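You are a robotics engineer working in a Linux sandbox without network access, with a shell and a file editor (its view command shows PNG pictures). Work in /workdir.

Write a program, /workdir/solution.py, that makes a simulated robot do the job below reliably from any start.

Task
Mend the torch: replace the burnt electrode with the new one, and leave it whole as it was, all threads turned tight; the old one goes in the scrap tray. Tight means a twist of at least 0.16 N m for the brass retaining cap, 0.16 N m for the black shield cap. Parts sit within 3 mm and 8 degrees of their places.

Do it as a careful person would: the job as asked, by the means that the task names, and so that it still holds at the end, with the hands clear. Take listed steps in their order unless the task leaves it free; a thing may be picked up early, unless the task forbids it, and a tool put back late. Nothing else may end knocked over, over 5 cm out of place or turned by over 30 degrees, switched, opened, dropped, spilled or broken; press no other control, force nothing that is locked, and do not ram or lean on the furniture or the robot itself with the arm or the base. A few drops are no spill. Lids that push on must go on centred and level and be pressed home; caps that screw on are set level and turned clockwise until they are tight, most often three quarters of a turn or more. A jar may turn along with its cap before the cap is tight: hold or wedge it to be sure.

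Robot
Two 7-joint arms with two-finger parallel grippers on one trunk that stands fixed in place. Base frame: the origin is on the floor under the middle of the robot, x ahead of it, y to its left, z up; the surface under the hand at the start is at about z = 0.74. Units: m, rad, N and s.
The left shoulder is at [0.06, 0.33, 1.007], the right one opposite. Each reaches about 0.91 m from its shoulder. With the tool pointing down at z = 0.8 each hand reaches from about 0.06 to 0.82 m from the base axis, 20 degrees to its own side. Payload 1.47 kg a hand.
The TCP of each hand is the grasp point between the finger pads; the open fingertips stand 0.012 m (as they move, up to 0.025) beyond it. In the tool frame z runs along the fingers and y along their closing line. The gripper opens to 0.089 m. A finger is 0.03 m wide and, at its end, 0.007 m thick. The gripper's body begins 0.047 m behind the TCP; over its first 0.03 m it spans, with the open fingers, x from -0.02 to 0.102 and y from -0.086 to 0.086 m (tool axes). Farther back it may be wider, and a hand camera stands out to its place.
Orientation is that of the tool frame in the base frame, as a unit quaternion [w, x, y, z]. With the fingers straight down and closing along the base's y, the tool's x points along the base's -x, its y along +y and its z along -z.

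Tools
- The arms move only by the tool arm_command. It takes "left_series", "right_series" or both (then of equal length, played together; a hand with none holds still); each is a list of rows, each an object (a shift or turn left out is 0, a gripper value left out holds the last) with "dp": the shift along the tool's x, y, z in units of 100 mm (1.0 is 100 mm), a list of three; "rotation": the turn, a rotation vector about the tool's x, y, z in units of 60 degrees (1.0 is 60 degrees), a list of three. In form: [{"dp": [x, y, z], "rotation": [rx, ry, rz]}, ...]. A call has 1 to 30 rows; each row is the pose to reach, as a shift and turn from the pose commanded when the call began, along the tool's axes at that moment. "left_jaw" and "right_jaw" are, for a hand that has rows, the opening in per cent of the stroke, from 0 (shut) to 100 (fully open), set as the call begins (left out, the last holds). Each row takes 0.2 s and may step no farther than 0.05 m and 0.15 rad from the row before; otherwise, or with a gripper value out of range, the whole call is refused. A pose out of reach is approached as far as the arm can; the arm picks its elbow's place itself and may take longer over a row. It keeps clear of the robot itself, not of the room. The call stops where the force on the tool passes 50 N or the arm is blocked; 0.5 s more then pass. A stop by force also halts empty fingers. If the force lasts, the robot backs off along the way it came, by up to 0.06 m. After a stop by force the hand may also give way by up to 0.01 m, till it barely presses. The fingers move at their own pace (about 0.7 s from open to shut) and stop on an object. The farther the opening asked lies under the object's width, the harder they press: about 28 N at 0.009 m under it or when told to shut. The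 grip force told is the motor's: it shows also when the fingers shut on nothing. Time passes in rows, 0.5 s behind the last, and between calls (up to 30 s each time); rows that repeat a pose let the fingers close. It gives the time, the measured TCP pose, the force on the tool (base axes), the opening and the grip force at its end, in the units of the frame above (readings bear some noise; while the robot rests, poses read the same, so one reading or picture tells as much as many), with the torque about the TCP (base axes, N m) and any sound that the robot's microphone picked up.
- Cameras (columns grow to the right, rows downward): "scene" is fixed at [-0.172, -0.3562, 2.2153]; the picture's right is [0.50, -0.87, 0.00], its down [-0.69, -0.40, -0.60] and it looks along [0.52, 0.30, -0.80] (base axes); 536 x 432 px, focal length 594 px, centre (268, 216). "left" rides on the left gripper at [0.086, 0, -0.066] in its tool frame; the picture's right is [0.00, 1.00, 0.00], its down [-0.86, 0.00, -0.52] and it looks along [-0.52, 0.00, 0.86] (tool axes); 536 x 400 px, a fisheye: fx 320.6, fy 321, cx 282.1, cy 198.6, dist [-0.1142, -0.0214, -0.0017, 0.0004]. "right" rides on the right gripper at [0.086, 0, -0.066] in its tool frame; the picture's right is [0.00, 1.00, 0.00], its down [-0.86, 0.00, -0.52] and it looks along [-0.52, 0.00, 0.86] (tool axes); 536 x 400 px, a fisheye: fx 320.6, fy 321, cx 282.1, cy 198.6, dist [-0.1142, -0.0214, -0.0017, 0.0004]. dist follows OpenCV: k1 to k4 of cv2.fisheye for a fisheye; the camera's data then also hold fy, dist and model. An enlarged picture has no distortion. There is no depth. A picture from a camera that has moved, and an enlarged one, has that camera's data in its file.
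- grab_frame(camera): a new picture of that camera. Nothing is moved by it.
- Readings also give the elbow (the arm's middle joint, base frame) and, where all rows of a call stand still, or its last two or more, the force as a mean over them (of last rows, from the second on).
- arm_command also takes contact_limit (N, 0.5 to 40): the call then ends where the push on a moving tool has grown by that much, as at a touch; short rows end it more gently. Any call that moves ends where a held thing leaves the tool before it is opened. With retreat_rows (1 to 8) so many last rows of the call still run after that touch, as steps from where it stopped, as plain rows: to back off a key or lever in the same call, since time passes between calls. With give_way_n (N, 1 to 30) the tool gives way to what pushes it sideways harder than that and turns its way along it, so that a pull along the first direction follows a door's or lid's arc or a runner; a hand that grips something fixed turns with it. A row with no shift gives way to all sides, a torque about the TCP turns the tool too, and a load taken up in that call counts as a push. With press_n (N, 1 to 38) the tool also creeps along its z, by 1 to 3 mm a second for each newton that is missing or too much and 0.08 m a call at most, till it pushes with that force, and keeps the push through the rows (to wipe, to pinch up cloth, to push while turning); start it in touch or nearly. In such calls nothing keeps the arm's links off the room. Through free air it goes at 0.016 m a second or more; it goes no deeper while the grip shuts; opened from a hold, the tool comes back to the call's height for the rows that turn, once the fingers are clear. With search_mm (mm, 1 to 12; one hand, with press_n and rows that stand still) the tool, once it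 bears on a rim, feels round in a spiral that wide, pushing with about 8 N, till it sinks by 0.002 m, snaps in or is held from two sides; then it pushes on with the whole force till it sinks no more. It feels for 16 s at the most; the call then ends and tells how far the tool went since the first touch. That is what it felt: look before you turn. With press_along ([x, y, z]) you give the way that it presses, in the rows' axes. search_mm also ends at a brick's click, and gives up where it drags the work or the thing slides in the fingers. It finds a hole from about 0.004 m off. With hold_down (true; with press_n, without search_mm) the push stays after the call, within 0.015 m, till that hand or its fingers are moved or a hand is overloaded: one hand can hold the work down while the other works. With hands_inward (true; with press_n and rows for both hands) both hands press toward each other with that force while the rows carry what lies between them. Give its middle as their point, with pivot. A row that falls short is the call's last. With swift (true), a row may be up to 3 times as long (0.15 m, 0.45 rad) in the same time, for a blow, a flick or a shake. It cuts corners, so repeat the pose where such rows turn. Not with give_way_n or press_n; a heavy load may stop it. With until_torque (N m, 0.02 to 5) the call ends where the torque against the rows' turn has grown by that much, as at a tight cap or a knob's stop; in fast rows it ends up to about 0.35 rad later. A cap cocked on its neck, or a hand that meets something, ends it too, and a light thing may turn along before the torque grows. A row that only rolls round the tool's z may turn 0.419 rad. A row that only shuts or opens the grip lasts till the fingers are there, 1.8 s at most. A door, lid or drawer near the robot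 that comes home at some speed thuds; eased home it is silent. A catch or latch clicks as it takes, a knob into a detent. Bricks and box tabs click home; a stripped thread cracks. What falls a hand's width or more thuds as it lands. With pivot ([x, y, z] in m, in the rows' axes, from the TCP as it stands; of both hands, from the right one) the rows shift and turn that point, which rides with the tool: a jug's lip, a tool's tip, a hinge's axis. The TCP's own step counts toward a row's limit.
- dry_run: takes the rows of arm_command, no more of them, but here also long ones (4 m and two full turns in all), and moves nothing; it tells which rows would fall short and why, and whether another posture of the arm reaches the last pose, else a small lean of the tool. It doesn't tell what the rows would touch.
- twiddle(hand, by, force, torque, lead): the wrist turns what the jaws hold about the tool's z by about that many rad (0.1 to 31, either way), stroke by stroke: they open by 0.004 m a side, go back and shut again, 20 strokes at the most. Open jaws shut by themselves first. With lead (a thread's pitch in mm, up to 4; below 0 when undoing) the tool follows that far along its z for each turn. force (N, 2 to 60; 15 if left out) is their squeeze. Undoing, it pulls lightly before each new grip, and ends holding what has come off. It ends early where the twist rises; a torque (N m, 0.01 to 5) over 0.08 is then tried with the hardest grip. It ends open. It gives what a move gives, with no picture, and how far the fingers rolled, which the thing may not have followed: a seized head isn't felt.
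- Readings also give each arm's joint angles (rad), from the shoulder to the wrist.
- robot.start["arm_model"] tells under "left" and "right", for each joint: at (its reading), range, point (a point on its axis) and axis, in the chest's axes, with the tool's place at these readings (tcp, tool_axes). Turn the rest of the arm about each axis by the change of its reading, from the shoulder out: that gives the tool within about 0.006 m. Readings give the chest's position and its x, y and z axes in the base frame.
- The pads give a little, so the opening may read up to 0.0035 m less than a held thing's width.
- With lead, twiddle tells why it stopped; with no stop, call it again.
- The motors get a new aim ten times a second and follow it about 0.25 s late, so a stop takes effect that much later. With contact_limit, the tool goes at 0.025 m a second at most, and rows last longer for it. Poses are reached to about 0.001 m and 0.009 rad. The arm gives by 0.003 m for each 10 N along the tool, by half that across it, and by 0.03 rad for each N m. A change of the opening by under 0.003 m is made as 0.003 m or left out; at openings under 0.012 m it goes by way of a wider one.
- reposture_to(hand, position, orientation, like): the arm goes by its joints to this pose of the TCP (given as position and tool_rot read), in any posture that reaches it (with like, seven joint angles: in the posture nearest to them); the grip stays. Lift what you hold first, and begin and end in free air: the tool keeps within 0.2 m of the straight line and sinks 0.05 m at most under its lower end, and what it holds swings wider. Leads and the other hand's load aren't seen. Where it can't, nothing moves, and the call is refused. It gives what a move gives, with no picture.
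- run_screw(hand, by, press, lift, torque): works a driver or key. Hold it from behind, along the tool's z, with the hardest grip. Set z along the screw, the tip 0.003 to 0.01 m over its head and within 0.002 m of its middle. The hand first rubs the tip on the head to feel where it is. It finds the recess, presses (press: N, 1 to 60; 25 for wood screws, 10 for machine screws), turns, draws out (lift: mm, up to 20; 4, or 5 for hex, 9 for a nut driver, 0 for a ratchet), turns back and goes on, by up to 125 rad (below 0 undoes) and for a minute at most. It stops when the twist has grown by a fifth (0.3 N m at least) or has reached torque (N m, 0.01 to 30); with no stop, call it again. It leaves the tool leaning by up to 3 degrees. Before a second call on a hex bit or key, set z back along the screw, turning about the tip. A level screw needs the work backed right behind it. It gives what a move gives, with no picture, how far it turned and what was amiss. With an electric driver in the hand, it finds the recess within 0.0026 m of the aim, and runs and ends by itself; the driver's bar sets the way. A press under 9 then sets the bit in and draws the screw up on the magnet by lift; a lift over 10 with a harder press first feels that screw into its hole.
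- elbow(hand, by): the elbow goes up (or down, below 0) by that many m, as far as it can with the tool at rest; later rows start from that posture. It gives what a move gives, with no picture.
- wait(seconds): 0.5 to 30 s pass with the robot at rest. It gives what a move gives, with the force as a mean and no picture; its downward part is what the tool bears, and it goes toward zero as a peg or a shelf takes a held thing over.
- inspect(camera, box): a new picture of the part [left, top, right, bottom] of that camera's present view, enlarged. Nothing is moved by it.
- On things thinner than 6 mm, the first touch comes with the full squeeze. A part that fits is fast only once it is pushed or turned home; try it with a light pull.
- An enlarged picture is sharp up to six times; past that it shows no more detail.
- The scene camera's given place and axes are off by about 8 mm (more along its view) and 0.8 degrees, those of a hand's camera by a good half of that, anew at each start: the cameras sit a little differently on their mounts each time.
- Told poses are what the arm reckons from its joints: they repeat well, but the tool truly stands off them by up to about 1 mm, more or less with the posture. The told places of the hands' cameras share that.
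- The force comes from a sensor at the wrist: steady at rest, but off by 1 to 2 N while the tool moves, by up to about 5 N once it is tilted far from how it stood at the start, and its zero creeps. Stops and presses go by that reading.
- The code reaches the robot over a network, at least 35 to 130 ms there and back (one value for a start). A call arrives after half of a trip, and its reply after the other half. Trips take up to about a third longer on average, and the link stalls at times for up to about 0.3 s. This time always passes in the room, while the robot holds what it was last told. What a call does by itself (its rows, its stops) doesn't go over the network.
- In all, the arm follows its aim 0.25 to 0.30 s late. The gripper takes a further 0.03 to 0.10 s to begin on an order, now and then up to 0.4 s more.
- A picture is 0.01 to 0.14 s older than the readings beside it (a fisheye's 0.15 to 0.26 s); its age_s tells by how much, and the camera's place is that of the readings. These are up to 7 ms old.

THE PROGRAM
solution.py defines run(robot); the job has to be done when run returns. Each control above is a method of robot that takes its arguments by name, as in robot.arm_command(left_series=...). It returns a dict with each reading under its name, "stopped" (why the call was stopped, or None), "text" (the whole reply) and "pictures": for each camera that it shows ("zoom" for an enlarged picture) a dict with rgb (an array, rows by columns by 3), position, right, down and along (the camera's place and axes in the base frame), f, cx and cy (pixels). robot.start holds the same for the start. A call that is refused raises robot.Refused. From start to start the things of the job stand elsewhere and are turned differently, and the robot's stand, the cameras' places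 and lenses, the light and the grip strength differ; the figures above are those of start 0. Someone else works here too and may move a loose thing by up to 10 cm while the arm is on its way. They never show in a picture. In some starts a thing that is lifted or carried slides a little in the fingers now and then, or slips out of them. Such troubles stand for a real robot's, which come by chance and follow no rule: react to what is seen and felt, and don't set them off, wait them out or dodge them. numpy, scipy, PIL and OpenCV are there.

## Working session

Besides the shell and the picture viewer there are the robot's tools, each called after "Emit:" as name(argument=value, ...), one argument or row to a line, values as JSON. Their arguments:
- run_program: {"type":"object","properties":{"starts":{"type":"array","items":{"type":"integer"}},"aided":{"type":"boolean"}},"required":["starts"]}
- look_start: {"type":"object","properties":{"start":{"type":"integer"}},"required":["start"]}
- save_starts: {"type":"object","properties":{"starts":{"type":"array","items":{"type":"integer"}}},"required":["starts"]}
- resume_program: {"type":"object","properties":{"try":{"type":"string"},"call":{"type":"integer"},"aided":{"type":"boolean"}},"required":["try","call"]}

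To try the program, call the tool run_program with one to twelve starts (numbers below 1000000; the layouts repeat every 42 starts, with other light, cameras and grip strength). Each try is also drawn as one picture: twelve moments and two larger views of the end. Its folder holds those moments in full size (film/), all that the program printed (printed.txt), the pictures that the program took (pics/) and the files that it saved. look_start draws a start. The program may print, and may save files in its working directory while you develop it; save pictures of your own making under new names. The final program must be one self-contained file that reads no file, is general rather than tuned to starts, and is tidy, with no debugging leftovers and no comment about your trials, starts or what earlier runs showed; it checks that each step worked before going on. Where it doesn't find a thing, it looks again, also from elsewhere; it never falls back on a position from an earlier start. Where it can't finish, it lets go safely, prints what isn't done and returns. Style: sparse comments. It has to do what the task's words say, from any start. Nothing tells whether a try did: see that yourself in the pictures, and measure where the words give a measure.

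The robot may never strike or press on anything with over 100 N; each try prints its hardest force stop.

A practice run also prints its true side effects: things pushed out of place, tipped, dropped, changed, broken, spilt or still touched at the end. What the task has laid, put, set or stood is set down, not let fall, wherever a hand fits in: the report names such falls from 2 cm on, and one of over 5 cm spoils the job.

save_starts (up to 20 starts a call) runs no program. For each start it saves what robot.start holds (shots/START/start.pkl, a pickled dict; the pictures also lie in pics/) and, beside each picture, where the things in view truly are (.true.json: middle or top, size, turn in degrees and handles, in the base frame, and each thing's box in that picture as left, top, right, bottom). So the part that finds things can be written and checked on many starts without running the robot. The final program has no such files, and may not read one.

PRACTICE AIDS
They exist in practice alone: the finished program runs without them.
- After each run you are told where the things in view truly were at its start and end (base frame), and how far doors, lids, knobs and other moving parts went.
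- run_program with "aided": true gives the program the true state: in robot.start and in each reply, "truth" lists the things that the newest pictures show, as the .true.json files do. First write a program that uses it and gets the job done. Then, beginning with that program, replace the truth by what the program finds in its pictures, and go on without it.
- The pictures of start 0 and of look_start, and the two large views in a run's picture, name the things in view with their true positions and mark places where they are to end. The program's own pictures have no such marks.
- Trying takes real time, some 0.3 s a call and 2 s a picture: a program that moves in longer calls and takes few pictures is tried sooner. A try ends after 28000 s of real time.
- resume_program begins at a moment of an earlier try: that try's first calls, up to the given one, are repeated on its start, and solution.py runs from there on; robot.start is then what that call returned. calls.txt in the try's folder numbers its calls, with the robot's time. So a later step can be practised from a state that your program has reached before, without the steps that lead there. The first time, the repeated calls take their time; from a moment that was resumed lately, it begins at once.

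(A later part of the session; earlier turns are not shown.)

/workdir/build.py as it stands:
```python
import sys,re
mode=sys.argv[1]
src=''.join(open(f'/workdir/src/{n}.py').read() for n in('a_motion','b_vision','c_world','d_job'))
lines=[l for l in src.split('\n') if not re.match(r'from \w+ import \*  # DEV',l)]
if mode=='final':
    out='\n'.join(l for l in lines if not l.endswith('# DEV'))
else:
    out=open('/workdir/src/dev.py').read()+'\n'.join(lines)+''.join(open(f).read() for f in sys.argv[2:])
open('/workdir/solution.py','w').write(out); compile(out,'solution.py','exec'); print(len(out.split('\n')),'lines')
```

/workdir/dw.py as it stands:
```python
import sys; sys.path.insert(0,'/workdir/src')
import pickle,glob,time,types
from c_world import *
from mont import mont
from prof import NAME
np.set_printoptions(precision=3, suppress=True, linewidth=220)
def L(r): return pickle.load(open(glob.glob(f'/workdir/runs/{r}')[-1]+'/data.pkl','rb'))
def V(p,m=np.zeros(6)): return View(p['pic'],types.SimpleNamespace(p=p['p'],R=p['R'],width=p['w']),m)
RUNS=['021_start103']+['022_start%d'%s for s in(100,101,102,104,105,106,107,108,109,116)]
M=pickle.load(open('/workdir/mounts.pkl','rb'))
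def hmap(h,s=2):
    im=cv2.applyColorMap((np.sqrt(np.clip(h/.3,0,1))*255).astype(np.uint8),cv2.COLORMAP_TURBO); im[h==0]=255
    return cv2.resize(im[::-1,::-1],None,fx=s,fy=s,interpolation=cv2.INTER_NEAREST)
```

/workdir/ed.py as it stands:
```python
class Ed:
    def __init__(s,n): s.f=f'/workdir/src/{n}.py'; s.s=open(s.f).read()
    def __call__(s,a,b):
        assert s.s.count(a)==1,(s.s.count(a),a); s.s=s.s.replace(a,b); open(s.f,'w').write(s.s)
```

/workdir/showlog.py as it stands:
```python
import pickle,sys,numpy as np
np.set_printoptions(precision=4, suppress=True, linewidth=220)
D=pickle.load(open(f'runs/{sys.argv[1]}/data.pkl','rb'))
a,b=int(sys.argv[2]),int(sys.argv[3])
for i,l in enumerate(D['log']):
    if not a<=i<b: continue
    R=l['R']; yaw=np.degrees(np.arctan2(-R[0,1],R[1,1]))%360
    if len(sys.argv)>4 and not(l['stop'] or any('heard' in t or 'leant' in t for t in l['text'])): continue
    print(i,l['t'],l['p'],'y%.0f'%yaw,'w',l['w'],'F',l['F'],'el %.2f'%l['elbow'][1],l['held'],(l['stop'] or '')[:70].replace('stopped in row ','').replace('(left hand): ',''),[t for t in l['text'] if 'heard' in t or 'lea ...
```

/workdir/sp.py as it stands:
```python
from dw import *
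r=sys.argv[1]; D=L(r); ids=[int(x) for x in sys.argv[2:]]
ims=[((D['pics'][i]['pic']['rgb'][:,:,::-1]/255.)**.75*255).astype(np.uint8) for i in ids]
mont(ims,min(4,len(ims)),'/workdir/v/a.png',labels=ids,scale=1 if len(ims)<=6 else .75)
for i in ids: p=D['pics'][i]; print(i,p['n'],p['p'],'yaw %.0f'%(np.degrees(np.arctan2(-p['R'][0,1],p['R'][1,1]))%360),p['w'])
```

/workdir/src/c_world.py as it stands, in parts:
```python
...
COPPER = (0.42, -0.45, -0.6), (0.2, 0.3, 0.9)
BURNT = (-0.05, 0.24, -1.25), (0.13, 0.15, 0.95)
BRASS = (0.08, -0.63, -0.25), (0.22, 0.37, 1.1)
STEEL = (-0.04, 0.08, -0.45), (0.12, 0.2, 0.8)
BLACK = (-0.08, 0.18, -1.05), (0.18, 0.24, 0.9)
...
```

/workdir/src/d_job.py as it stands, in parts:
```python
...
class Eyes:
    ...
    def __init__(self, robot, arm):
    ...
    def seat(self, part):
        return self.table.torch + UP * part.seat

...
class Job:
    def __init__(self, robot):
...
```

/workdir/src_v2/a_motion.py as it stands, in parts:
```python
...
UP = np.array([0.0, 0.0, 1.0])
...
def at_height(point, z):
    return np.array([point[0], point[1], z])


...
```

```bash
cd /workdir && grep -v "  match" runs/037_start52/say.txt | sed -n '/find shield/,/HANDLE brass/p' | cut -c1-200 | head -70; python showlog.py 037_start52 118 160 | cut -c1-200
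```

```text
[c86 p26] find shield [array([0.5524, 0.1658, 0.9401])]
[c91 p31] examined [0.5502 0.1599 0.8495] (np.float64(0.6745436772668404), array([0.5502, 0.1588, 0.8449]), array([0.1686, 0.3068, 0.9367]))
[c91 p31] found shield [0.5528 0.1635 0.8595] [0.1686 0.3068 0.9367] 0.6745 1
[c91 p31] HANDLE shield park True
[c96 p31] find shield [array([0.5502, 0.1599, 0.9197])]
[c97 p32] HANDLE shield park True
[c103 p33] SOUND ['heard: thud'] [0.4763 0.2235 0.9204]
[c103 p33] find shield [array([0.4763, 0.2235, 0.9204])]
[c106 p36] examined [0.3742 0.1759 0.7565] (np.float64(0.23812952779089294), array([0.3992, 0.1858, 0.74  ]), array([0., 0., 1.]))
[c110 p40] examined [ 0.7342 -0.0961  0.7565] (np.float64(0.23812952779089294), array([0.3992, 0.1858, 0.74  ]), array([0., 0., 1.]))
[c115 p43] examined [0.4102 0.2199 0.7565] (np.float64(0.6942665076704545), array([0.4116, 0.2104, 0.74  ]), array([0., 0., 1.]))
[c115 p43] found shield [0.4116 0.2104 0.7555] [0. 0. 1.] 0.6943 3
[c115 p43] HANDLE shield park False
[c119 p43] choose 0 6 ((array([0.4116, 0.2104, 0.767 ]), 105, 0), np.int64(2))
[c120 p45] find shield [array([0.4106, 0.2109, 0.7555])]
[c125 p47] examined [0.4106 0.2109 0.7565] (np.float64(0.6832248122093244), array([0.4117, 0.2104, 0.74  ]), array([0., 0., 1.]))
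[c125 p47] found shield [0.4117 0.2104 0.7555] [0. 0. 1.] 0.6832 1
[c125 p47] HANDLE shield park False
[c129 p47] choose 0 6 ((array([0.4117, 0.2104, 0.773 ]), 105, 0), np.int64(2))
[c132 p49] find shield [array([0.4107, 0.2106, 0.7555])]
[c137 p51] examined [0.4107 0.2106 0.7565] (np.float64(0.7045117906742625), array([0.412 , 0.2102, 0.74  ]), array([0., 0., 1.]))
[c137 p51] found shield [0.412  0.2102 0.7555] [0. 0. 1.] 0.7045 1
[c137 p51] HANDLE shield park False
[c141 p51] choose 0 6 ((array([0.412 , 0.2102, 0.778 ]), 105, 0), np.int64(2))
[c147 p54] bad width 0.026
[c148 p54] find shield [array([0.4104, 0.2104, 0.7555])]
[c153 p56] examined [0.4104 0.2104 0.7565] (np.float64(0.7334330765962651), array([0.4114, 0.2101, 0.74  ]), array([0., 0., 1.]))
[c153 p56] found shield [0.4114 0.2101 0.7555] [0. 0. 1.] 0.7334 1
[c153 p56] HANDLE shield park False
[c157 p56] choose 0 6 ((array([0.4114, 0.2101, 0.767 ]), 285, 0), np.int64(2))
[c166 p59] choose 0 200 ((array([0.4382, 0.256 , 0.7669]), 90, 0), np.int64(5))
[c168 p60] gap shield -0.0002222 [-0.1 -0.9 -0.1]
[c170 p61] HANDLE brass retaining cap park True
118 340.6 [0.4116 0.2107 0.9198] y105 w 0.0476 F [-0.2 -0.8 -0.4] el 0.33 None  
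119 342.5 [0.4098 0.2109 0.8134] y105 w 0.048 F [ 0.1 -0.5  0.6] el 0.32 None  
120 344.4 [0.4105 0.2108 0.9199] y105 w 0.0476 F [-0.5 -0.6 -0.4] el 0.33 None  
121 346.5 [0.56   0.1499 1.047 ] y105 w 0.0476 F [ 0.3 -1.3 -0.6] el 0.30 None  
122 351.6 [0.5598 0.1503 1.047 ] y263 w 0.0476 F [ 0.  -1.  -0.7] el 0.29 None  
123 352.8 [0.5598 0.1504 1.047 ] y270 w 0.0476 F [-0.1 -0.7 -0.6] el 0.29 None  
124 354.9 [0.4106 0.0605 0.9801] y270 w 0.0 F [ 0.1 -0.4 -0.3] el 0.25 None  
125 359.3 [0.5601 0.1501 1.0466] y270 w 0.0 F [-0.1 -0.4 -1. ] el 0.29 None  
126 364.4 [0.5602 0.1496 1.0471] y112 w 0.0 F [-0.3 -0.7 -0.3] el 0.30 None  
127 365.7 [0.5602 0.1496 1.0471] y105 w 0.0 F [-0.3 -0.6 -0.8] el 0.30 None  
128 367.8 [0.4114 0.2106 0.9196] y105 w 0.0476 F [ 0.1 -0.7 -0.3] el 0.33 None  
129 369.7 [0.4106 0.211  0.8131] y105 w 0.0476 F [ 0.  -0.7 -0.5] el 0.32 None  
130 371.2 [0.4107 0.211  0.8131] y105 w 0.0476 F [-0.1 -0.7 -0.5] el 0.32 None  
131 372.3 [0.4109 0.211  0.8122] y105 w 0.0476 F [-0.7 -0.6 -0.3] el 0.32 None 2 the force on the tool changed by as much 
132 374.0 [0.4102 0.211  0.92  ] y105 w 0.0476 F [ 0.  -0.6 -0.8] el 0.33 None  
133 376.0 [0.5597 0.1497 1.0471] y105 w 0.0476 F [-0.2 -0.5 -0.3] el 0.29 None  
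134 381.1 [0.5596 0.1498 1.0471] y263 w 0.0476 F [ 0.  -0.7 -0.1] el 0.29 None  
135 382.4 [0.5601 0.1504 1.0474] y270 w 0.0476 F [-0.1 -0.5 -0.5] el 0.29 None  
136 384.4 [0.4105 0.0604 0.9801] y270 w 0.0 F [ 0.  -0.6 -0.3] el 0.25 None  
137 388.5 [0.5602 0.1504 1.0473] y270 w 0.0 F [-0.3 -0.6 -0.3] el 0.29 None  
138 393.6 [0.5599 0.15   1.0472] y112 w 0.0 F [-0.2 -0.6 -0.6] el 0.30 None  
139 395.0 [0.5598 0.15   1.047 ] y105 w 0.0 F [ 0.4 -0.9  0.1] el 0.30 None  
140 397.1 [0.4117 0.2095 0.92  ] y105 w 0.0476 F [-0.2 -0.6 -0.2] el 0.33 None  
141 399.0 [0.4102 0.2111 0.8133] y105 w 0.0476 F [ 0.2 -0.6 -0.4] el 0.32 None  
142 400.5 [0.4103 0.211  0.8133] y105 w 0.0476 F [ 0.2 -0.6 -0.4] el 0.32 None  
143 403.0 [0.4113 0.2109 0.778 ] y105 w 0.0476 F [ 0.  -0.9 -0.2] el 0.31 None  
144 404.3 [0.4112 0.2108 0.7782] y105 w 0.0476 F [-0.1 -0.8 -0.4] el 0.31 None  
145 405.8 [0.4103 0.2097 0.7781] y105 w 0.0476 F [ 0.  -0.7 -0.3] el 0.31 None  
146 407.1 [0.4102 0.2098 0.778 ] y105 w 0.026 F [-0.1 -0.6 -0.3] el 0.31 None  
147 408.4 [0.4102 0.2098 0.778 ] y105 w 0.0484 F [ 0.2 -0.5 -0.4] el 0.31 None  
148 410.2 [0.4099 0.2104 0.9199] y105 w 0.0484 F [-0.1 -1.  -0.3] el 0.33 None  
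149 412.4 [0.5597 0.1495 1.0473] y105 w 0.0484 F [ 0.1 -0.8 -0.5] el 0.30 None  
150 417.5 [0.56   0.1502 1.0473] y263 w 0.0484 F [ 0.2 -0.5 -0.2] el 0.29 None  
151 418.8 [0.56   0.1505 1.0473] y270 w 0.0484 F [ 0.4 -0.9 -0.3] el 0.29 None  
152 420.9 [0.4105 0.0606 0.98  ] y270 w 0.0 F [ 0.1 -0.8 -0.6] el 0.25 None  
153 425.2 [0.56   0.1505 1.0474] y270 w 0.0 F [ 0.1 -0.4 -0.5] el 0.29 None  
154 426.8 [0.5599 0.1506 1.0471] y285 w 0.0 F [ 0.1 -1.1 -0.5] el 0.29 None  
155 428.7 [0.4109 0.21   0.9199] y285 w 0.0 F [ 0.3 -0.7 -0.2] el 0.30 None  
156 430.4 [0.4111 0.2098 0.9198] y285 w 0.048 F [ 0.5 -0.8 -0.2] el 0.30 None  
157 432.3 [0.4102 0.211  0.8127] y285 w 0.048 F [ 0.1 -0.7 -0.3] el 0.31 None  
158 433.8 [0.4104 0.2111 0.8129] y285 w 0.048 F [ 0.1 -0.8 -0.3] el 0.31 None  
159 436.9 [0.4104 0.2109 0.7667] y285 w 0.048 F [ 0.2 -0.7  0. ] el 0.32 None  
```

```bash
cd /workdir && sed -n '/c118 p44/,/c120 p45/p;/c128 p48/,/c132 p49/p' runs/037_start52/say.txt | cut -c1-160 | head; grep "c11[89] \|c12[89] \|c13[01] " runs/037_start52/say.txt | head -12 | cut -c1-160; python sp.py 037_start52 44 45 48 49 52 53; python showlog.py 037_start52 129 131 x | cut -c1-400
```

```text
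[c119 p43] choose 0 6 ((array([0.4116, 0.2104, 0.767 ]), 105, 0), np.int64(2))
[c119 p44]   match shield [0.4106 0.2109 0.74  ] [0. 0. 1.] [0.5745] 0.73333335
[c129 p47] choose 0 6 ((array([0.4117, 0.2104, 0.773 ]), 105, 0), np.int64(2))
[c129 p48]   match shield [0.4109 0.2111 0.74  ] [0. 0. 1.] [0.5888] 0.67083335
[c130 p49]   match shield [0.4107 0.2106 0.74  ] [0. 0. 1.] [0.3646] 0.6666667
44 119 [0.412 0.211 0.92 ] yaw 105 0.0476
45 120 [0.41  0.211 0.813] yaw 105 0.048
48 129 [0.411 0.211 0.92 ] yaw 105 0.0476
49 130 [0.411 0.211 0.813] yaw 105 0.0476
52 141 [0.412 0.209 0.92 ] yaw 105 0.0476
53 142 [0.41  0.211 0.813] yaw 105 0.0476
```

View /workdir/v/a.png

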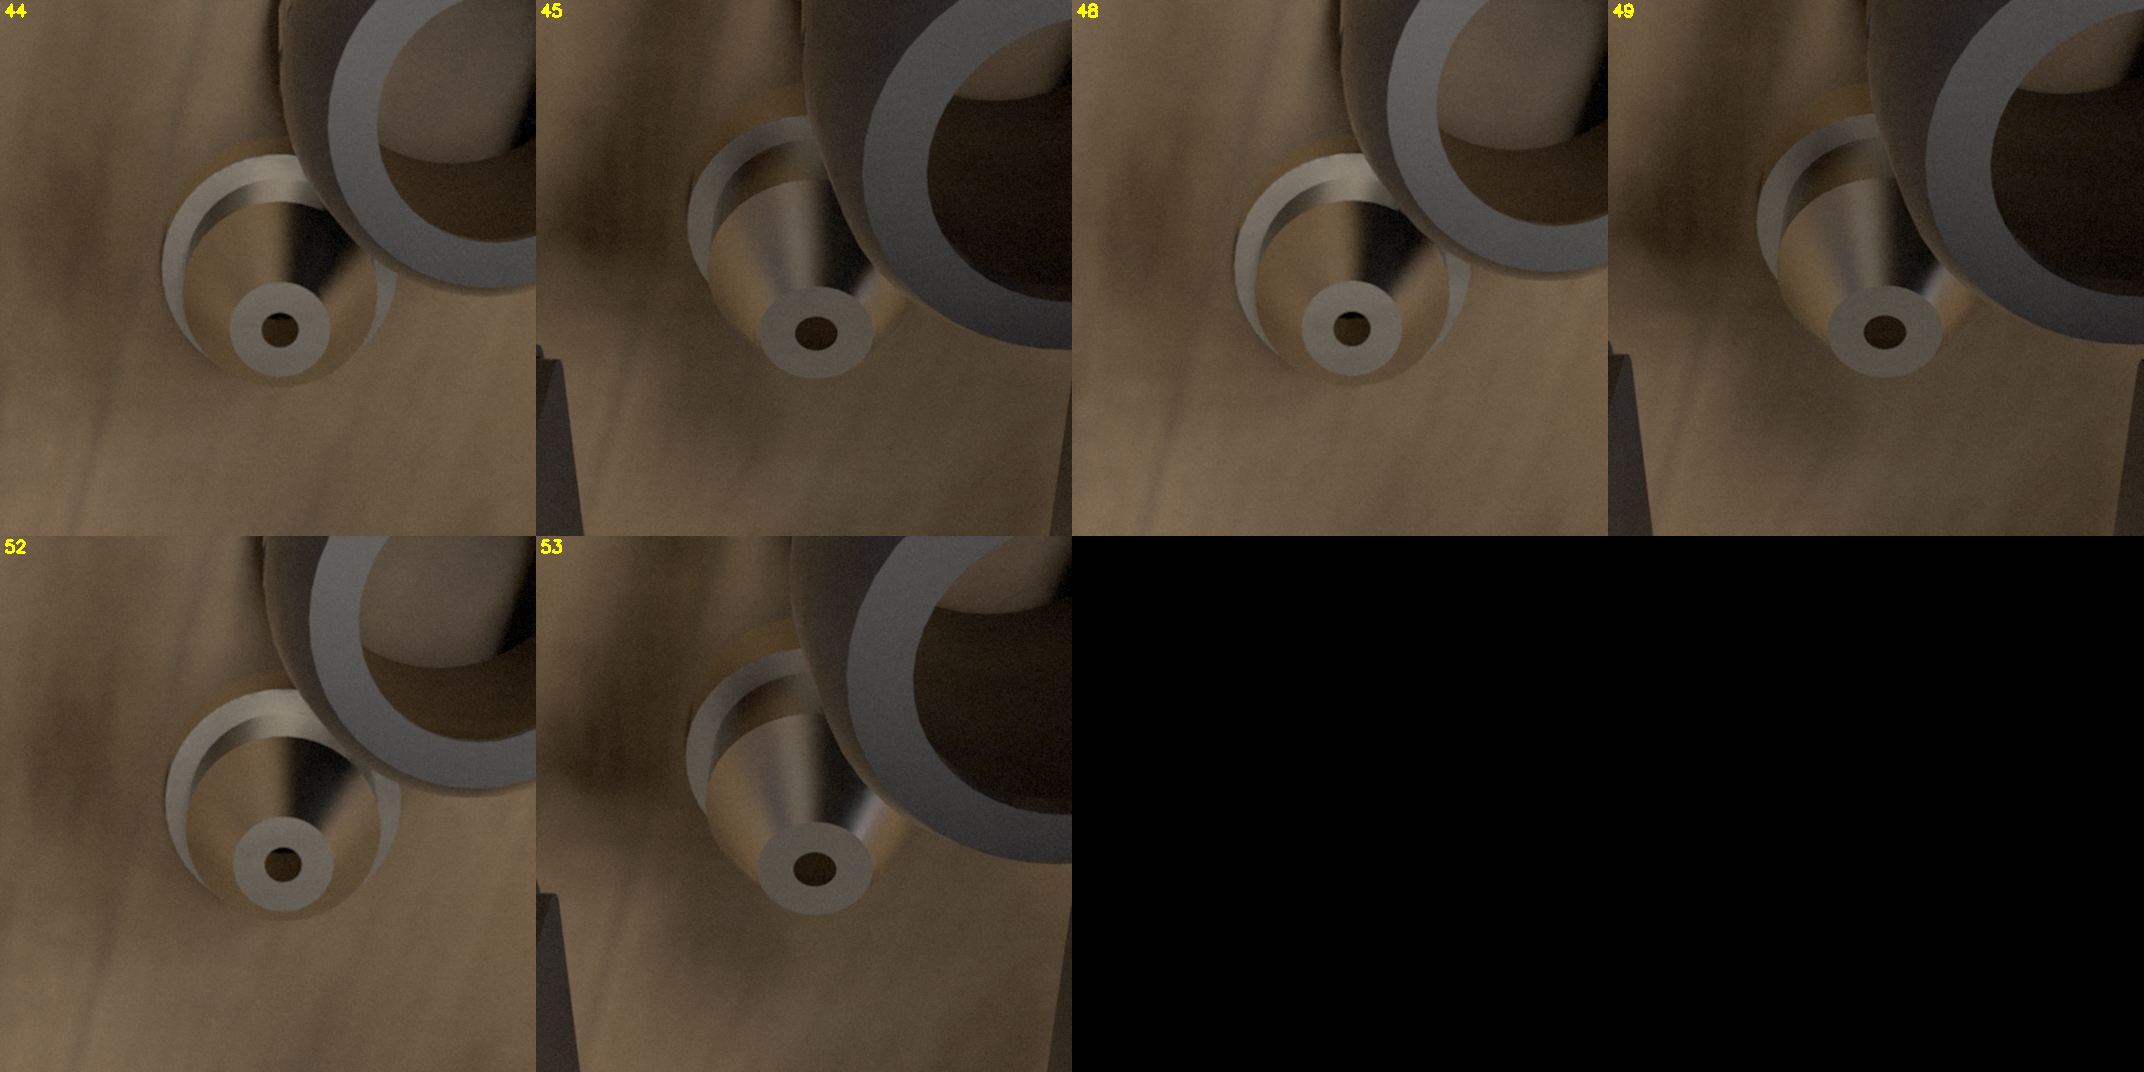

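```bash
cd /workdir && python - <<'E'
from ed import Ed
d=Ed('d_job'); c=Ed('c_world')
c('''    def __init__(self, name, profile, seat=0, grip=0, width=0, tone=STEEL, droop=0, threaded=False):''','''    def __init__(self, name, profile, seat=0, grip=0, tone=STEEL, droop=0, threaded=False):''')
c('''        self.profile, self.seat, self.grip, self.width = (np.array(mm) / 1000 for mm in (profile, seat, grip, width))''','''        self.profile, self.seat, self.grip = np.array(profile) / 1000, seat / 1000, grip / 1000''')
c('''    def extent(self, axis, way):''','''    def width_above(self, z):
        return 2 * self.profile[self.profile[:, 1] > z, 0].max(initial=self.radius / 2)

    def extent(self, axis, way):''')
d('74, 39, 12, BURNT','74, 39, BURNT'); d('74, 39, 12, COPPER','74, 39, COPPER'); d('74, 44, 19.6, COPPER','74, 44, COPPER')
d('63, 31, 33.7, BRASS','63, 31, BRASS'); d('94, 27, 33, STEEL','94, 27, STEEL'); d('53, 33, 48, BLACK','53, 33, BLACK')
d('''        widths = [part.height] if endwise else [part.width] if part.axis[2] > 0.9 else [1.7 * part.radius, 2 * part.radius]
''','''        if part.axis[2] > 0.9:
            widths = [part.width_above(arm.p[2] - part.foot[2] - depth) for depth in (0.022, 0.026)]
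        else:
            widths = [part.height] if endwise else [1.7 * part.radius, 2 * part.radius]
''')
E
grep -n "\.width\b" src/*.py | grep -v "arm.width\|self.width"; sed -n '/def close_on/,/return True/p' src/d_job.py; python build.py dev inj_drop.py
```

```text
src/dev.py:7:    REC['log'].append(dict(t=r['t'],p=s.p,R=s.R,w=s.width,F=s.force,T=s.torque,stop=r['stopped'],held=s.load and s.load.name,q=s.q,elbow=r[s.side+'_elbow'],aim=s.aim_p,kw=kw,text=text))
    def close_on(self, part):
        """Shut the fingers on the part. Returns whether they hold it."""
        arm, endwise = self.arm, abs(part.axis @ self.arm.R[:, 1]) > 0.7
        arm.jaw(0)
        if part.axis[2] > 0.9:
            widths = [part.width_above(arm.p[2] - part.foot[2] - depth) for depth in (0.022, 0.026)]
        else:
            widths = [part.height] if endwise else [1.7 * part.radius, 2 * part.radius]
        if not min(widths) - 0.005 < arm.width < max(widths) + 0.004:
            SAY("bad width", arm.width)  # DEV
            arm.jaw(self.opening)
            return False
        # The pads centre the part and square it to themselves.
        self.held_axis = unit(arm.R.T @ part.axis * ([0, 1, 0] if endwise else [1, 0, 1]))
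        self.held_foot = arm.R.T @ (part.middle() - arm.p) * [1, 0, 1] - self.held_axis * part.height / 2
        arm.load, part.in_torch, self.tried, self.origin = part, False, [], arm.aim()
        return True
1274 lines
```

```bash
cd /workdir && python - <<'E'
from ed import Ed
d=Ed('d_job')
d('''            if part.foot[2] < seat[2] + 0.002:
                part.foot = at_height(part.foot, seat[2])
            tcp = at_height(seat, part.foot[2] + part.grip)
''','''            height = seat[2] if part.foot[2] < seat[2] + 0.002 else part.foot[2]
            part.foot, part.axis, tcp = at_height(part.foot, height), UP, at_height(seat, height + part.grip)
''')
E
python build.py dev inj_drop.py
```

```text
1273 lines
```

Emit:
run_program(
  starts=[42,49,50,51,52,55,57,60],
  aided=true,
)

```text
start 42: the program ran to its end; ended at 1401 s after 741 calls; force stops 0; side effects: plasma outer on the floor; picture: runs/038_start42/film.png
truly, at the start (base frame, m): new electrode middle [0.69, -0.012, 0.758], turned -116.0 degrees; torch shield middle [0.65, 0.16, 0.85], turned -90.0 degrees; black shield cap middle [0.65, 0.16, 0.82], turned -90.0 degrees; plasma scrap top [0.608, 0.027, 0.744], turned -74.0 degrees; blue wire guide middle [0.605, -0.174, 0.755], turned -90.0 degrees; drive roll middle [0.61, -0.088, 0.747], turned -90.0 degrees
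truly, at the end (base frame, m): new electrode middle [0.69, -0.012, 0.758], turned -116.0 degrees; torch shield middle [0.65, 0.16, 0.85], turned -90.0 degrees; brass retaining cap middle [0.65, 0.16, 0.819], turned -90.0 degrees; plasma scrap top [0.608, 0.027, 0.744], turned -74.0 degrees; scrap tray middle [0.608, 0.027, 0.752], turned -74.0 degrees; drive roll middle [0.61, -0.088, 0.747], turned -90.0 degrees; blue wire guide middle [0.605, -0.174, 0.755], turned -90.0 degrees; drive roll middle [0.69, -0.088, 0.747], turned -90.0 degrees; white wire guide middle [0.665, -0.17, 0.755], turned -90.0 degrees; brass wire guide middle [0.725, -0.173, 0.755], turned -90.0 degrees; black roll knob middle [0.785, -0.09, 0.749], turned -90.0 degrees; black roll knob middle [0.785, -0.16, 0.749], turned -90.0 degrees; leaflet middle [0.935, 0.176, 0.873], turned -105.0 degrees
DROP black  [-111   15  151]
Looking for it again: x.
  found black  [-30 -30  29] tilt 95/90 err 4426 0.51 7
  found black  [-31 -30  29] tilt 96/90 err 4426 0.51 1
  found black  [-30 -31  29] tilt 96/90 err 4425 0.51 1
  found black  [-30 -31  29] tilt 95/90 err 4426 0.51 10
  found black  [-26 -36  34] tilt 85/90 err 4424 0.53 1
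[c152 p112] bad width 0
  found black  [-30 -30  29] tilt 95/90 err 4426 0.51 9
[c201 p154] bad width 0
  found black  [-30 -30  29] tilt 95/90 err 4426 0.51 10
  found black  [-25 -36  34] tilt 85/90 err 4424 0.53 1
[c257 p205] bad width 0
  found black  [-30 -31  29] tilt 95/90 err 4426 0.51 8
[c306 p245] bad width 0
  found black  [-30 -30  29] tilt 95/90 err 4426 0.51 9
  found black  [-25 -36  34] tilt 85/90 err 4424 0.52 1
[c360 p292] bad width 0
  found black  [-30 -31  29] tilt 95/90 err 4426 0.51 10
Stopped: the black shield cap could not be put in its place. Not done: take off the black shield cap, take off the shield, take off the brass retaining cap, take off the nozzle, scrap the burnt electrode, fit the new electrode, fit the nozzle, fit the brass retaining cap, fit the shield, fit the black shield cap.
t 1400.7 calls 404 pics 336 reposes 73

start 49: the program ran to its end; ended at 788 s after 466 calls; force stops 0; side effects: none; picture: runs/038_start49/film.png
truly, at the start (base frame, m): new electrode middle [0.841, 0.157, 0.758], turned -135.0 degrees; torch shield middle [0.7, 0.26, 0.85], turned -90.0 degrees; black shield cap middle [0.7, 0.26, 0.82], turned -90.0 degrees; plasma scrap top [0.597, 0.119, 0.744], turned -81.0 degrees; blue wire guide middle [0.655, -0.074, 0.755], turned -90.0 degrees; drive roll middle [0.66, 0.012, 0.747], turned -90.0 degrees; scrap tray middle [0.597, 0.119, 0.752], turned -81.0 degrees; white wire guide middle [0.715, -0.07, 0.755], turned -90.0 degrees
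truly, at the end (base frame, m): new electrode middle [0.7, 0.26, 0.832], turned -33.0 degrees; copper nozzle middle [0.541, 0.256, 0.765], turned -155.0 degrees; torch shield middle [0.588, 0.372, 0.754], turned -172.0 degrees; brass retaining cap middle [0.524, 0.226, 0.755], turned 101.0 degrees; black shield cap middle [0.592, 0.277, 0.767], turned 104.0 degrees; burnt electrode middle [0.596, 0.116, 0.762], turned -90.0 degrees; plasma scrap top [0.597, 0.119, 0.744], turned -81.0 degrees; scrap tray middle [0.597, 0.119, 0.752], turned -81.0 degrees; drive roll middle [0.66, 0.012, 0.747], turned -90.0 degrees; drive roll middle [0.74, 0.012, 0.747], turned -90.0 degrees; blue wire guide middle [0.655, -0.074, 0.755], turned -90.0 degrees; white wire guide middle [0.715, -0.07, 0.755], turned -90.0 degrees; black roll knob middle [0.835, 0.01, 0.749], turned -90.0 degrees; brass wire guide middle [0.775, -0.073, 0.755], turned -90.0 degrees; black roll knob middle [0.835, -0.06, 0.749], turned -90.0 degrees; leaflet middle [1.021, 0.261, 0.873], turned -78.0 degrees
DROP black  [-111   16  116]
Looking for it again: x.
  found black  [-111   14   27] tilt 0/0 err 1 0.88 1
DROP shield [-111   95   91]
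Looking for it again: x.
  found shield [-103  172   13] tilt 108/108 err 1 0.51 1
DROP burnt  [-104 -144  128]
Looking for it again: x.
  found burnt  [-104 -144   22] tilt 0/0 err 1 0.84 3
DROP new el [ 141 -103   63]
Looking for it again: x.
  found new el [ 140 -102   18] tilt 0/0 err 0 0.71 1
DROP nozzle [-24   9 179]
Looking for it again: x.
Stopped: the nozzle was not found. Not done: fit the nozzle, fit the brass retaining cap, fit the shield, fit the black shield cap.
t 787.8 calls 305 pics 156 reposes 13

start 50: the program ran to its end; ended at 941 s after 534 calls; force stops 0; side effects: feeder outlet tipped; feeder outlet was pushed out of place; plasma spent was dropped, not set down; picture: runs/038_start50/film.png
truly, at the start (base frame, m): new electrode middle [0.694, -0.059, 0.758], turned -88.0 degrees; torch shield middle [0.6, 0.21, 0.85], turned -90.0 degrees; black shield cap middle [0.6, 0.21, 0.82], turned -90.0 degrees; plasma scrap top [0.714, 0.224, 0.744], turned -88.0 degrees; blue wire guide middle [0.555, -0.124, 0.755], turned -90.0 degrees; drive roll middle [0.56, -0.038, 0.747], turned -90.0 degrees; white wire guide middle [0.615, -0.12, 0.755], turned -90.0 degrees; drive roll middle [0.64, -0.038, 0.747], turned -90.0 degrees; scrap tray middle [0.714, 0.224, 0.752], turned -88.0 degrees
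truly, at the end (base frame, m): copper nozzle middle [0.6, 0.21, 0.837], turned 133.0 degrees; torch shield middle [0.6, 0.21, 0.85], turned -90.0 degrees; brass retaining cap middle [0.6, 0.21, 0.819], turned 9.0 degrees; black shield cap middle [0.6, 0.21, 0.82], turned 107.0 degrees; burnt electrode middle [0.712, 0.218, 0.762], turned -90.0 degrees; plasma scrap top [0.714, 0.224, 0.744], turned -88.0 degrees; scrap tray middle [0.714, 0.224, 0.752], turned -88.0 degrees; drive roll middle [0.56, -0.038, 0.747], turned -90.0 degrees; drive roll middle [0.64, -0.038, 0.747], turned -90.0 degrees; black roll knob middle [0.735, -0.04, 0.749], turned -90.0 degrees; blue wire guide middle [0.555, -0.124, 0.755], turned -90.0 degrees; pressure arm middle [0.568, -0.532, 0.752], turned -90.0 degrees; white wire guide middle [0.615, -0.12, 0.755], turned -90.0 degrees; leaflet middle [0.904, 0.2, 0.873], turned -85.0 degrees; brass wire guide middle [0.675, -0.135, 0.756], turned -91.0 degrees; black roll knob middle [0.735, -0.11, 0.749], turned -90.0 degrees
DROP shield [  0   0 154]
Looking for it again: x.
DROP burnt  [ 87   5 179]
Looking for it again: x.
  found burnt  [87  5 22] tilt 0/0 err 0 0.83 1
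DROP new el [  94 -268  128]
Looking for it again: x.
  found new el [  70 -312    6] tilt 89/90 err 1 0.55 1
DROP nozzle [-103  -18  179]
Looking for it again: x.
  found nozzle [-131  -34   11] tilt 97/97 err 1 0.57 2
DROP brass  [-70  24 179]
Looking for it again: x.
  found brass  [-70  25  15] tilt 0/0 err 1 0.84 2
The brass retaining cap is turned to 0.29 N m.
The black shield cap is turned to 0.28 N m.
The torch is mended.
t 941.2 calls 411 pics 118 reposes 14

start 51: the program ran to its end; ended at 1095 s after 624 calls; force stops 0; side effects: none; picture: runs/038_start51/film.png
truly, at the start (base frame, m): new electrode middle [0.709, 0.139, 0.758], turned 120.0 degrees; torch shield middle [0.7, 0.21, 0.85], turned -90.0 degrees; black shield cap middle [0.7, 0.21, 0.82], turned -90.0 degrees; plasma scrap top [0.581, 0.171, 0.744], turned -85.0 degrees; drive roll middle [0.66, -0.038, 0.747], turned -90.0 degrees; blue wire guide middle [0.655, -0.124, 0.755], turned -90.0 degrees; scrap tray middle [0.581, 0.171, 0.752], turned -85.0 degrees; white wire guide middle [0.715, -0.12, 0.755], turned -90.0 degrees; drive roll middle [0.74, -0.038, 0.747], turned -90.0 degrees
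truly, at the end (base frame, m): copper nozzle middle [0.7, 0.21, 0.837], turned 111.0 degrees; torch shield middle [0.701, 0.21, 0.85], turned -88.0 degrees; brass retaining cap middle [0.7, 0.21, 0.819], turned 70.0 degrees; black shield cap middle [0.7, 0.21, 0.82], turned 166.0 degrees; burnt electrode middle [0.58, 0.17, 0.762], turned 179.0 degrees; plasma scrap top [0.581, 0.171, 0.744], turned -85.0 degrees; scrap tray middle [0.581, 0.171, 0.752], turned -85.0 degrees; drive roll middle [0.66, -0.038, 0.747], turned -90.0 degrees; pressure arm middle [0.668, -0.532, 0.752], turned -90.0 degrees; drive roll middle [0.74, -0.038, 0.747], turned -90.0 degrees; white wire guide middle [0.715, -0.12, 0.755], turned -90.0 degrees; pressure arm middle [0.763, -0.532, 0.752], turned -90.0 degrees; black roll knob middle [0.835, -0.04, 0.749], turned -90.0 degrees
DROP black  [-21  10 179]
Looking for it again: x.
  found black  [-114  164   24] tilt 90/90 err 1 0.81 1
DROP brass  [  0   0 133]
Looking for it again: x.
DROP nozzle [-61  24 179]
Looking for it again: x.
  found nozzle [-150  123   11] tilt 98/97 err 1 0.70 1
DROP burnt  [-115  -39  113]
Looking for it again: x.
  found burnt  [-115  -40   22] tilt 0/0 err 1 0.85 6
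DROP new el [  3 -28 179]
Looking for it again: x.
  found new el [   0 -104    6] tilt 89/90 err 1 0.70 4
  found brass  [-235   12   15] tilt 0/0 err 1 0.89 1
The brass retaining cap is turned to 0.28 N m.
DROP shield [-79 127  93]
Looking for it again: x.
  found shield [-78 127  15] tilt 0/0 err 1 0.91 2
  found black  [-157   69   27] tilt 0/0 err 1 0.88 1
The black shield cap is turned to 0.28 N m.
The torch is mended.
t 1095.3 calls 465 pics 153 reposes 27

start 52: the program ran to its end; ended at 980 s after 533 calls; force stops 0; side effects: none; picture: runs/038_start52/film.png
truly, at the start (base frame, m): new electrode middle [0.739, -0.005, 0.758], turned -32.0 degrees; torch shield middle [0.55, 0.16, 0.85], turned -90.0 degrees; black shield cap middle [0.55, 0.16, 0.82], turned -90.0 degrees; plasma scrap top [0.523, 0.008, 0.744], turned -173.0 degrees; drive roll middle [0.51, -0.088, 0.747], turned -90.0 degrees; scrap tray middle [0.523, 0.008, 0.752], turned -173.0 degrees; blue wire guide middle [0.505, -0.174, 0.755], turned -90.0 degrees; white wire guide middle [0.565, -0.17, 0.755], turned -90.0 degrees; drive roll middle [0.59, -0.088, 0.747], turned -90.0 degrees; brass wire guide middle [0.625, -0.173, 0.755], turned -90.0 degrees; black roll knob middle [0.685, -0.09, 0.749], turned -90.0 degrees; black roll knob middle [0.685, -0.16, 0.749], turned -90.0 degrees
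truly, at the end (base frame, m): copper nozzle middle [0.55, 0.16, 0.837], turned 108.0 degrees; torch shield middle [0.55, 0.16, 0.85], turned -90.0 degrees; brass retaining cap middle [0.55, 0.16, 0.819], turned 136.0 degrees; black shield cap middle [0.55, 0.16, 0.82], turned 143.0 degrees; burnt electrode middle [0.522, 0.012, 0.762], turned -90.0 degrees; plasma scrap top [0.523, 0.008, 0.744], turned -173.0 degrees; scrap tray middle [0.523, 0.008, 0.752], turned -173.0 degrees; pressure arm middle [0.518, -0.582, 0.752], turned -90.0 degrees; pressure arm middle [0.613, -0.582, 0.752], turned -90.0 degrees; drive roll middle [0.59, -0.088, 0.747], turned -90.0 degrees; leaflet middle [0.867, 0.245, 0.873], turned -86.0 degrees; drive roll middle [0.51, -0.088, 0.747], turned -90.0 degrees; black roll knob middle [0.685, -0.09, 0.749], turned -90.0 degrees; white wire guide middle [0.565, -0.17, 0.755], turned -90.0 degrees; brass wire guide middle [0.625, -0.173, 0.755], turned -90.0 degrees; black roll knob middle [0.685, -0.16, 0.749], turned -90.0 degrees
Looking for it again: the shield slipped out of the fingers.
DROP nozzle [-29 -16 180]
Looking for it again: x.
  found nozzle [-181 -116   10] tilt 99/97 err 1 0.55 8
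DROP brass  [-176  -31  118]
Looking for it again: x.
  found brass  [-146  -33   15] tilt 94/90 err 1 0.56 1
The brass retaining cap is turned to 0.31 N m.
Looking for it again: the black shield cap slipped out of the fingers.
  found black  [-113    6   27] tilt 0/0 err 2 0.86 1
The black shield cap is turned to 0.27 N m.
The torch is mended.
t 980.2 calls 406 pics 123 reposes 23

start 55: the program ran to its end; ended at 737 s after 439 calls; force stops 0; side effects: none; picture: runs/038_start55/film.png
truly, at the start (base frame, m): new electrode middle [0.647, 0.121, 0.758], turned -178.0 degrees; torch shield middle [0.55, 0.16, 0.85], turned -90.0 degrees; black shield cap middle [0.55, 0.16, 0.82], turned -90.0 degrees; plasma scrap top [0.553, 0.018, 0.744], turned -66.0 degrees; drive roll middle [0.51, -0.088, 0.747], turned -90.0 degrees; blue wire guide middle [0.505, -0.174, 0.755], turned -90.0 degrees; white wire guide middle [0.565, -0.17, 0.755], turned -90.0 degrees; scrap tray middle [0.553, 0.018, 0.752], turned -66.0 degrees; drive roll middle [0.59, -0.088, 0.747], turned -90.0 degrees; brass wire guide middle [0.625, -0.172, 0.755], turned -90.0 degrees; black roll knob middle [0.685, -0.09, 0.749], turned -90.0 degrees; black roll knob middle [0.685, -0.16, 0.749], turned -90.0 degrees
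truly, at the end (base frame, m): new electrode middle [0.55, 0.16, 0.832], turned -86.0 degrees; copper nozzle middle [0.55, 0.16, 0.837], turned -82.0 degrees; torch shield middle [0.55, 0.16, 0.85], turned -76.0 degrees; brass retaining cap middle [0.55, 0.16, 0.819], turned 107.0 degrees; black shield cap middle [0.55, 0.16, 0.82], turned 50.0 degrees; burnt electrode middle [0.555, 0.019, 0.762], turned -135.0 degrees; plasma scrap top [0.553, 0.018, 0.744], turned -66.0 degrees; pressure arm middle [0.518, -0.582, 0.752], turned -90.0 degrees; scrap tray middle [0.553, 0.018, 0.752], turned -66.0 degrees; pressure arm middle [0.613, -0.582, 0.752], turned -90.0 degrees; leaflet middle [0.854, 0.192, 0.873], turned -91.0 degrees; drive roll middle [0.59, -0.088, 0.747], turned -90.0 degrees; drive roll middle [0.51, -0.088, 0.747], turned -90.0 degrees; black roll knob middle [0.685, -0.09, 0.749], turned -90.0 degrees; white wire guide middle [0.565, -0.17, 0.755], turned -90.0 degrees; blue wire guide middle [0.505, -0.174, 0.755], turned -90.0 degrees
DROP black  [  0   0 144]
Looking for it again: x.
DROP shield [-93  79 179]
Looking for it again: x.
  found shield [-69 127  15] tilt 0/0 err 1 0.89 1
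DROP new el [ 97 -38 130]
Looking for it again: x.
  found new el [110 -64   5] tilt 91/90 err 0 0.64 1
  found new el [ 152 -136    5] tilt 90/90 err 0 0.68 2
The brass retaining cap is turned to 0.30 N m.
The black shield cap is turned to 0.28 N m.
The torch is mended.
t 736.7 calls 345 pics 91 reposes 7

start 57: the program ran to its end; ended at 985 s after 563 calls; force stops 0; side effects: none; picture: runs/038_start57/film.png
truly, at the start (base frame, m): new electrode middle [0.668, 0.053, 0.758], turned -64.0 degrees; torch shield middle [0.55, 0.16, 0.85], turned -90.0 degrees; black shield cap middle [0.55, 0.16, 0.82], turned -90.0 degrees; plasma scrap top [0.684, 0.137, 0.744], turned 29.0 degrees; drive roll middle [0.51, -0.088, 0.747], turned -90.0 degrees; blue wire guide middle [0.505, -0.174, 0.755], turned -90.0 degrees; white wire guide middle [0.565, -0.17, 0.755], turned -90.0 degrees; drive roll middle [0.59, -0.088, 0.747], turned -90.0 degrees
truly, at the end (base frame, m): copper nozzle middle [0.55, 0.16, 0.837], turned -83.0 degrees; torch shield middle [0.55, 0.16, 0.85], turned -81.0 degrees; brass retaining cap middle [0.55, 0.16, 0.819], turned 109.0 degrees; black shield cap middle [0.55, 0.16, 0.82], turned -85.0 degrees; burnt electrode middle [0.687, 0.133, 0.75], turned 49.0 degrees; plasma scrap top [0.684, 0.137, 0.744], turned 29.0 degrees; scrap tray middle [0.684, 0.137, 0.752], turned 29.0 degrees; drive roll middle [0.59, -0.088, 0.747], turned -90.0 degrees; drive roll middle [0.51, -0.088, 0.747], turned -90.0 degrees; pressure arm middle [0.518, -0.582, 0.752], turned -90.0 degrees; black roll knob middle [0.685, -0.09, 0.749], turned -90.0 degrees; leaflet middle [0.902, 0.08, 0.873], turned -90.0 degrees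; white wire guide middle [0.565, -0.17, 0.755], turned -90.0 degrees; pressure arm middle [0.613, -0.582, 0.752], turned -90.0 degrees; blue wire guide middle [0.505, -0.174, 0.755], turned -90.0 degrees; brass wire guide middle [0.625, -0.173, 0.755], turned -90.0 degrees
DROP black  [-23   3 180]
Looking for it again: x.
  found black  [-151   58   23] tilt 90/90 err 1 0.86 1
  found black  [-134   16   24] tilt 90/90 err 1 0.81 1
DROP nozzle [-176  -64  106]
Looking for it again: x.
  found nozzle [-176  -63   23] tilt 0/0 err 0 0.86 1
Looking for it again: the nozzle slipped out of the fingers.
  found nozzle [-172  -63   23] tilt 0/0 err 0 0.87 1
DROP burnt  [ 95 -15 180]
Looking for it again: x.
  found burnt  [ 41 -83   6] tilt 90/90 err 0 0.74 1
DROP new el [ 117 -108  152]
Looking for it again: x.
  found new el [131 -95   5] tilt 93/90 err 1 0.64 1
The brass retaining cap is turned to 0.27 N m.
DROP shield [-111  -80   64]
Looking for it again: x.
  found shield [-117  -83   15] tilt 0/0 err 1 0.88 1
The black shield cap is turned to 0.29 N m.
The torch is mended.
t 984.5 calls 438 pics 119 reposes 28

start 60: the program ran to its end; ended at 964 s after 554 calls; force stops 0; side effects: none; picture: runs/038_start60/film.png
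truly, at the start (base frame, m): new electrode middle [0.664, 0.149, 0.758], turned 70.0 degrees; torch shield middle [0.65, 0.26, 0.85], turned -90.0 degrees; black shield cap middle [0.65, 0.26, 0.82], turned -90.0 degrees; plasma scrap top [0.583, 0.109, 0.744], turned 87.0 degrees; blue wire guide middle [0.605, -0.074, 0.755], turned -90.0 degrees; drive roll middle [0.61, 0.012, 0.747], turned -90.0 degrees; scrap tray middle [0.583, 0.109, 0.752], turned 87.0 degrees; white wire guide middle [0.665, -0.07, 0.755], turned -90.0 degrees; drive roll middle [0.69, 0.012, 0.747], turned -90.0 degrees; brass wire guide middle [0.725, -0.073, 0.755], turned -90.0 degrees; black roll knob middle [0.785, 0.01, 0.749], turned -90.0 degrees; black roll knob middle [0.785, -0.06, 0.749], turned -90.0 degrees
truly, at the end (base frame, m): copper nozzle middle [0.65, 0.26, 0.837], turned -88.0 degrees; torch shield middle [0.65, 0.26, 0.85], turned 71.0 degrees; brass retaining cap middle [0.65, 0.26, 0.819], turned 116.0 degrees; black shield cap middle [0.65, 0.26, 0.82], turned -112.0 degrees; burnt electrode middle [0.581, 0.108, 0.762], turned -129.0 degrees; plasma scrap top [0.583, 0.109, 0.744], turned 87.0 degrees; scrap tray middle [0.583, 0.109, 0.752], turned 87.0 degrees; drive roll middle [0.61, 0.012, 0.747], turned -90.0 degrees; drive roll middle [0.69, 0.012, 0.747], turned -90.0 degrees; pressure arm middle [0.618, -0.482, 0.752], turned -90.0 degrees; blue wire guide middle [0.605, -0.074, 0.755], turned -90.0 degrees; white wire guide middle [0.665, -0.07, 0.755], turned -90.0 degrees; black roll knob middle [0.785, 0.01, 0.749], turned -90.0 degrees; brass wire guide middle [0.725, -0.073, 0.755], turned -90.0 degrees; pressure arm middle [0.713,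 -0.482, 0.752], turned -90.0 degrees; black roll knob middle [0.785, -0.06, 0.749], turned -90.0 degrees
DROP black  [-112   15  153]
Looking for it again: x.
  found black  [-110  -25   23] tilt 90/90 err 1 0.78 1
DROP nozzle [  0   0 163]
Looking for it again: x.
DROP burnt  [  0   0 159]
Looking for it again: x.
  found burnt  [ 0 -6 93] tilt 23/25 err 1 0.60 1
DROP new el [  4 -37 180]
Looking for it again: x.
  found new el [  27 -132    5] tilt 92/90 err 1 0.67 2
DROP brass  [-176  -31   72]
Looking for it again: x.
  found brass  [-176  -31   15] tilt 0/0 err 1 0.84 1
The brass retaining cap is turned to 0.27 N m.
DROP shield [-63  54 180]
Looking for it again: x.
  found shield [-152  116   13] tilt 108/108 err 1 0.63 3
The black shield cap is turned to 0.27 N m.
The torch is mended.
t 964.0 calls 424 pics 124 reposes 13
```

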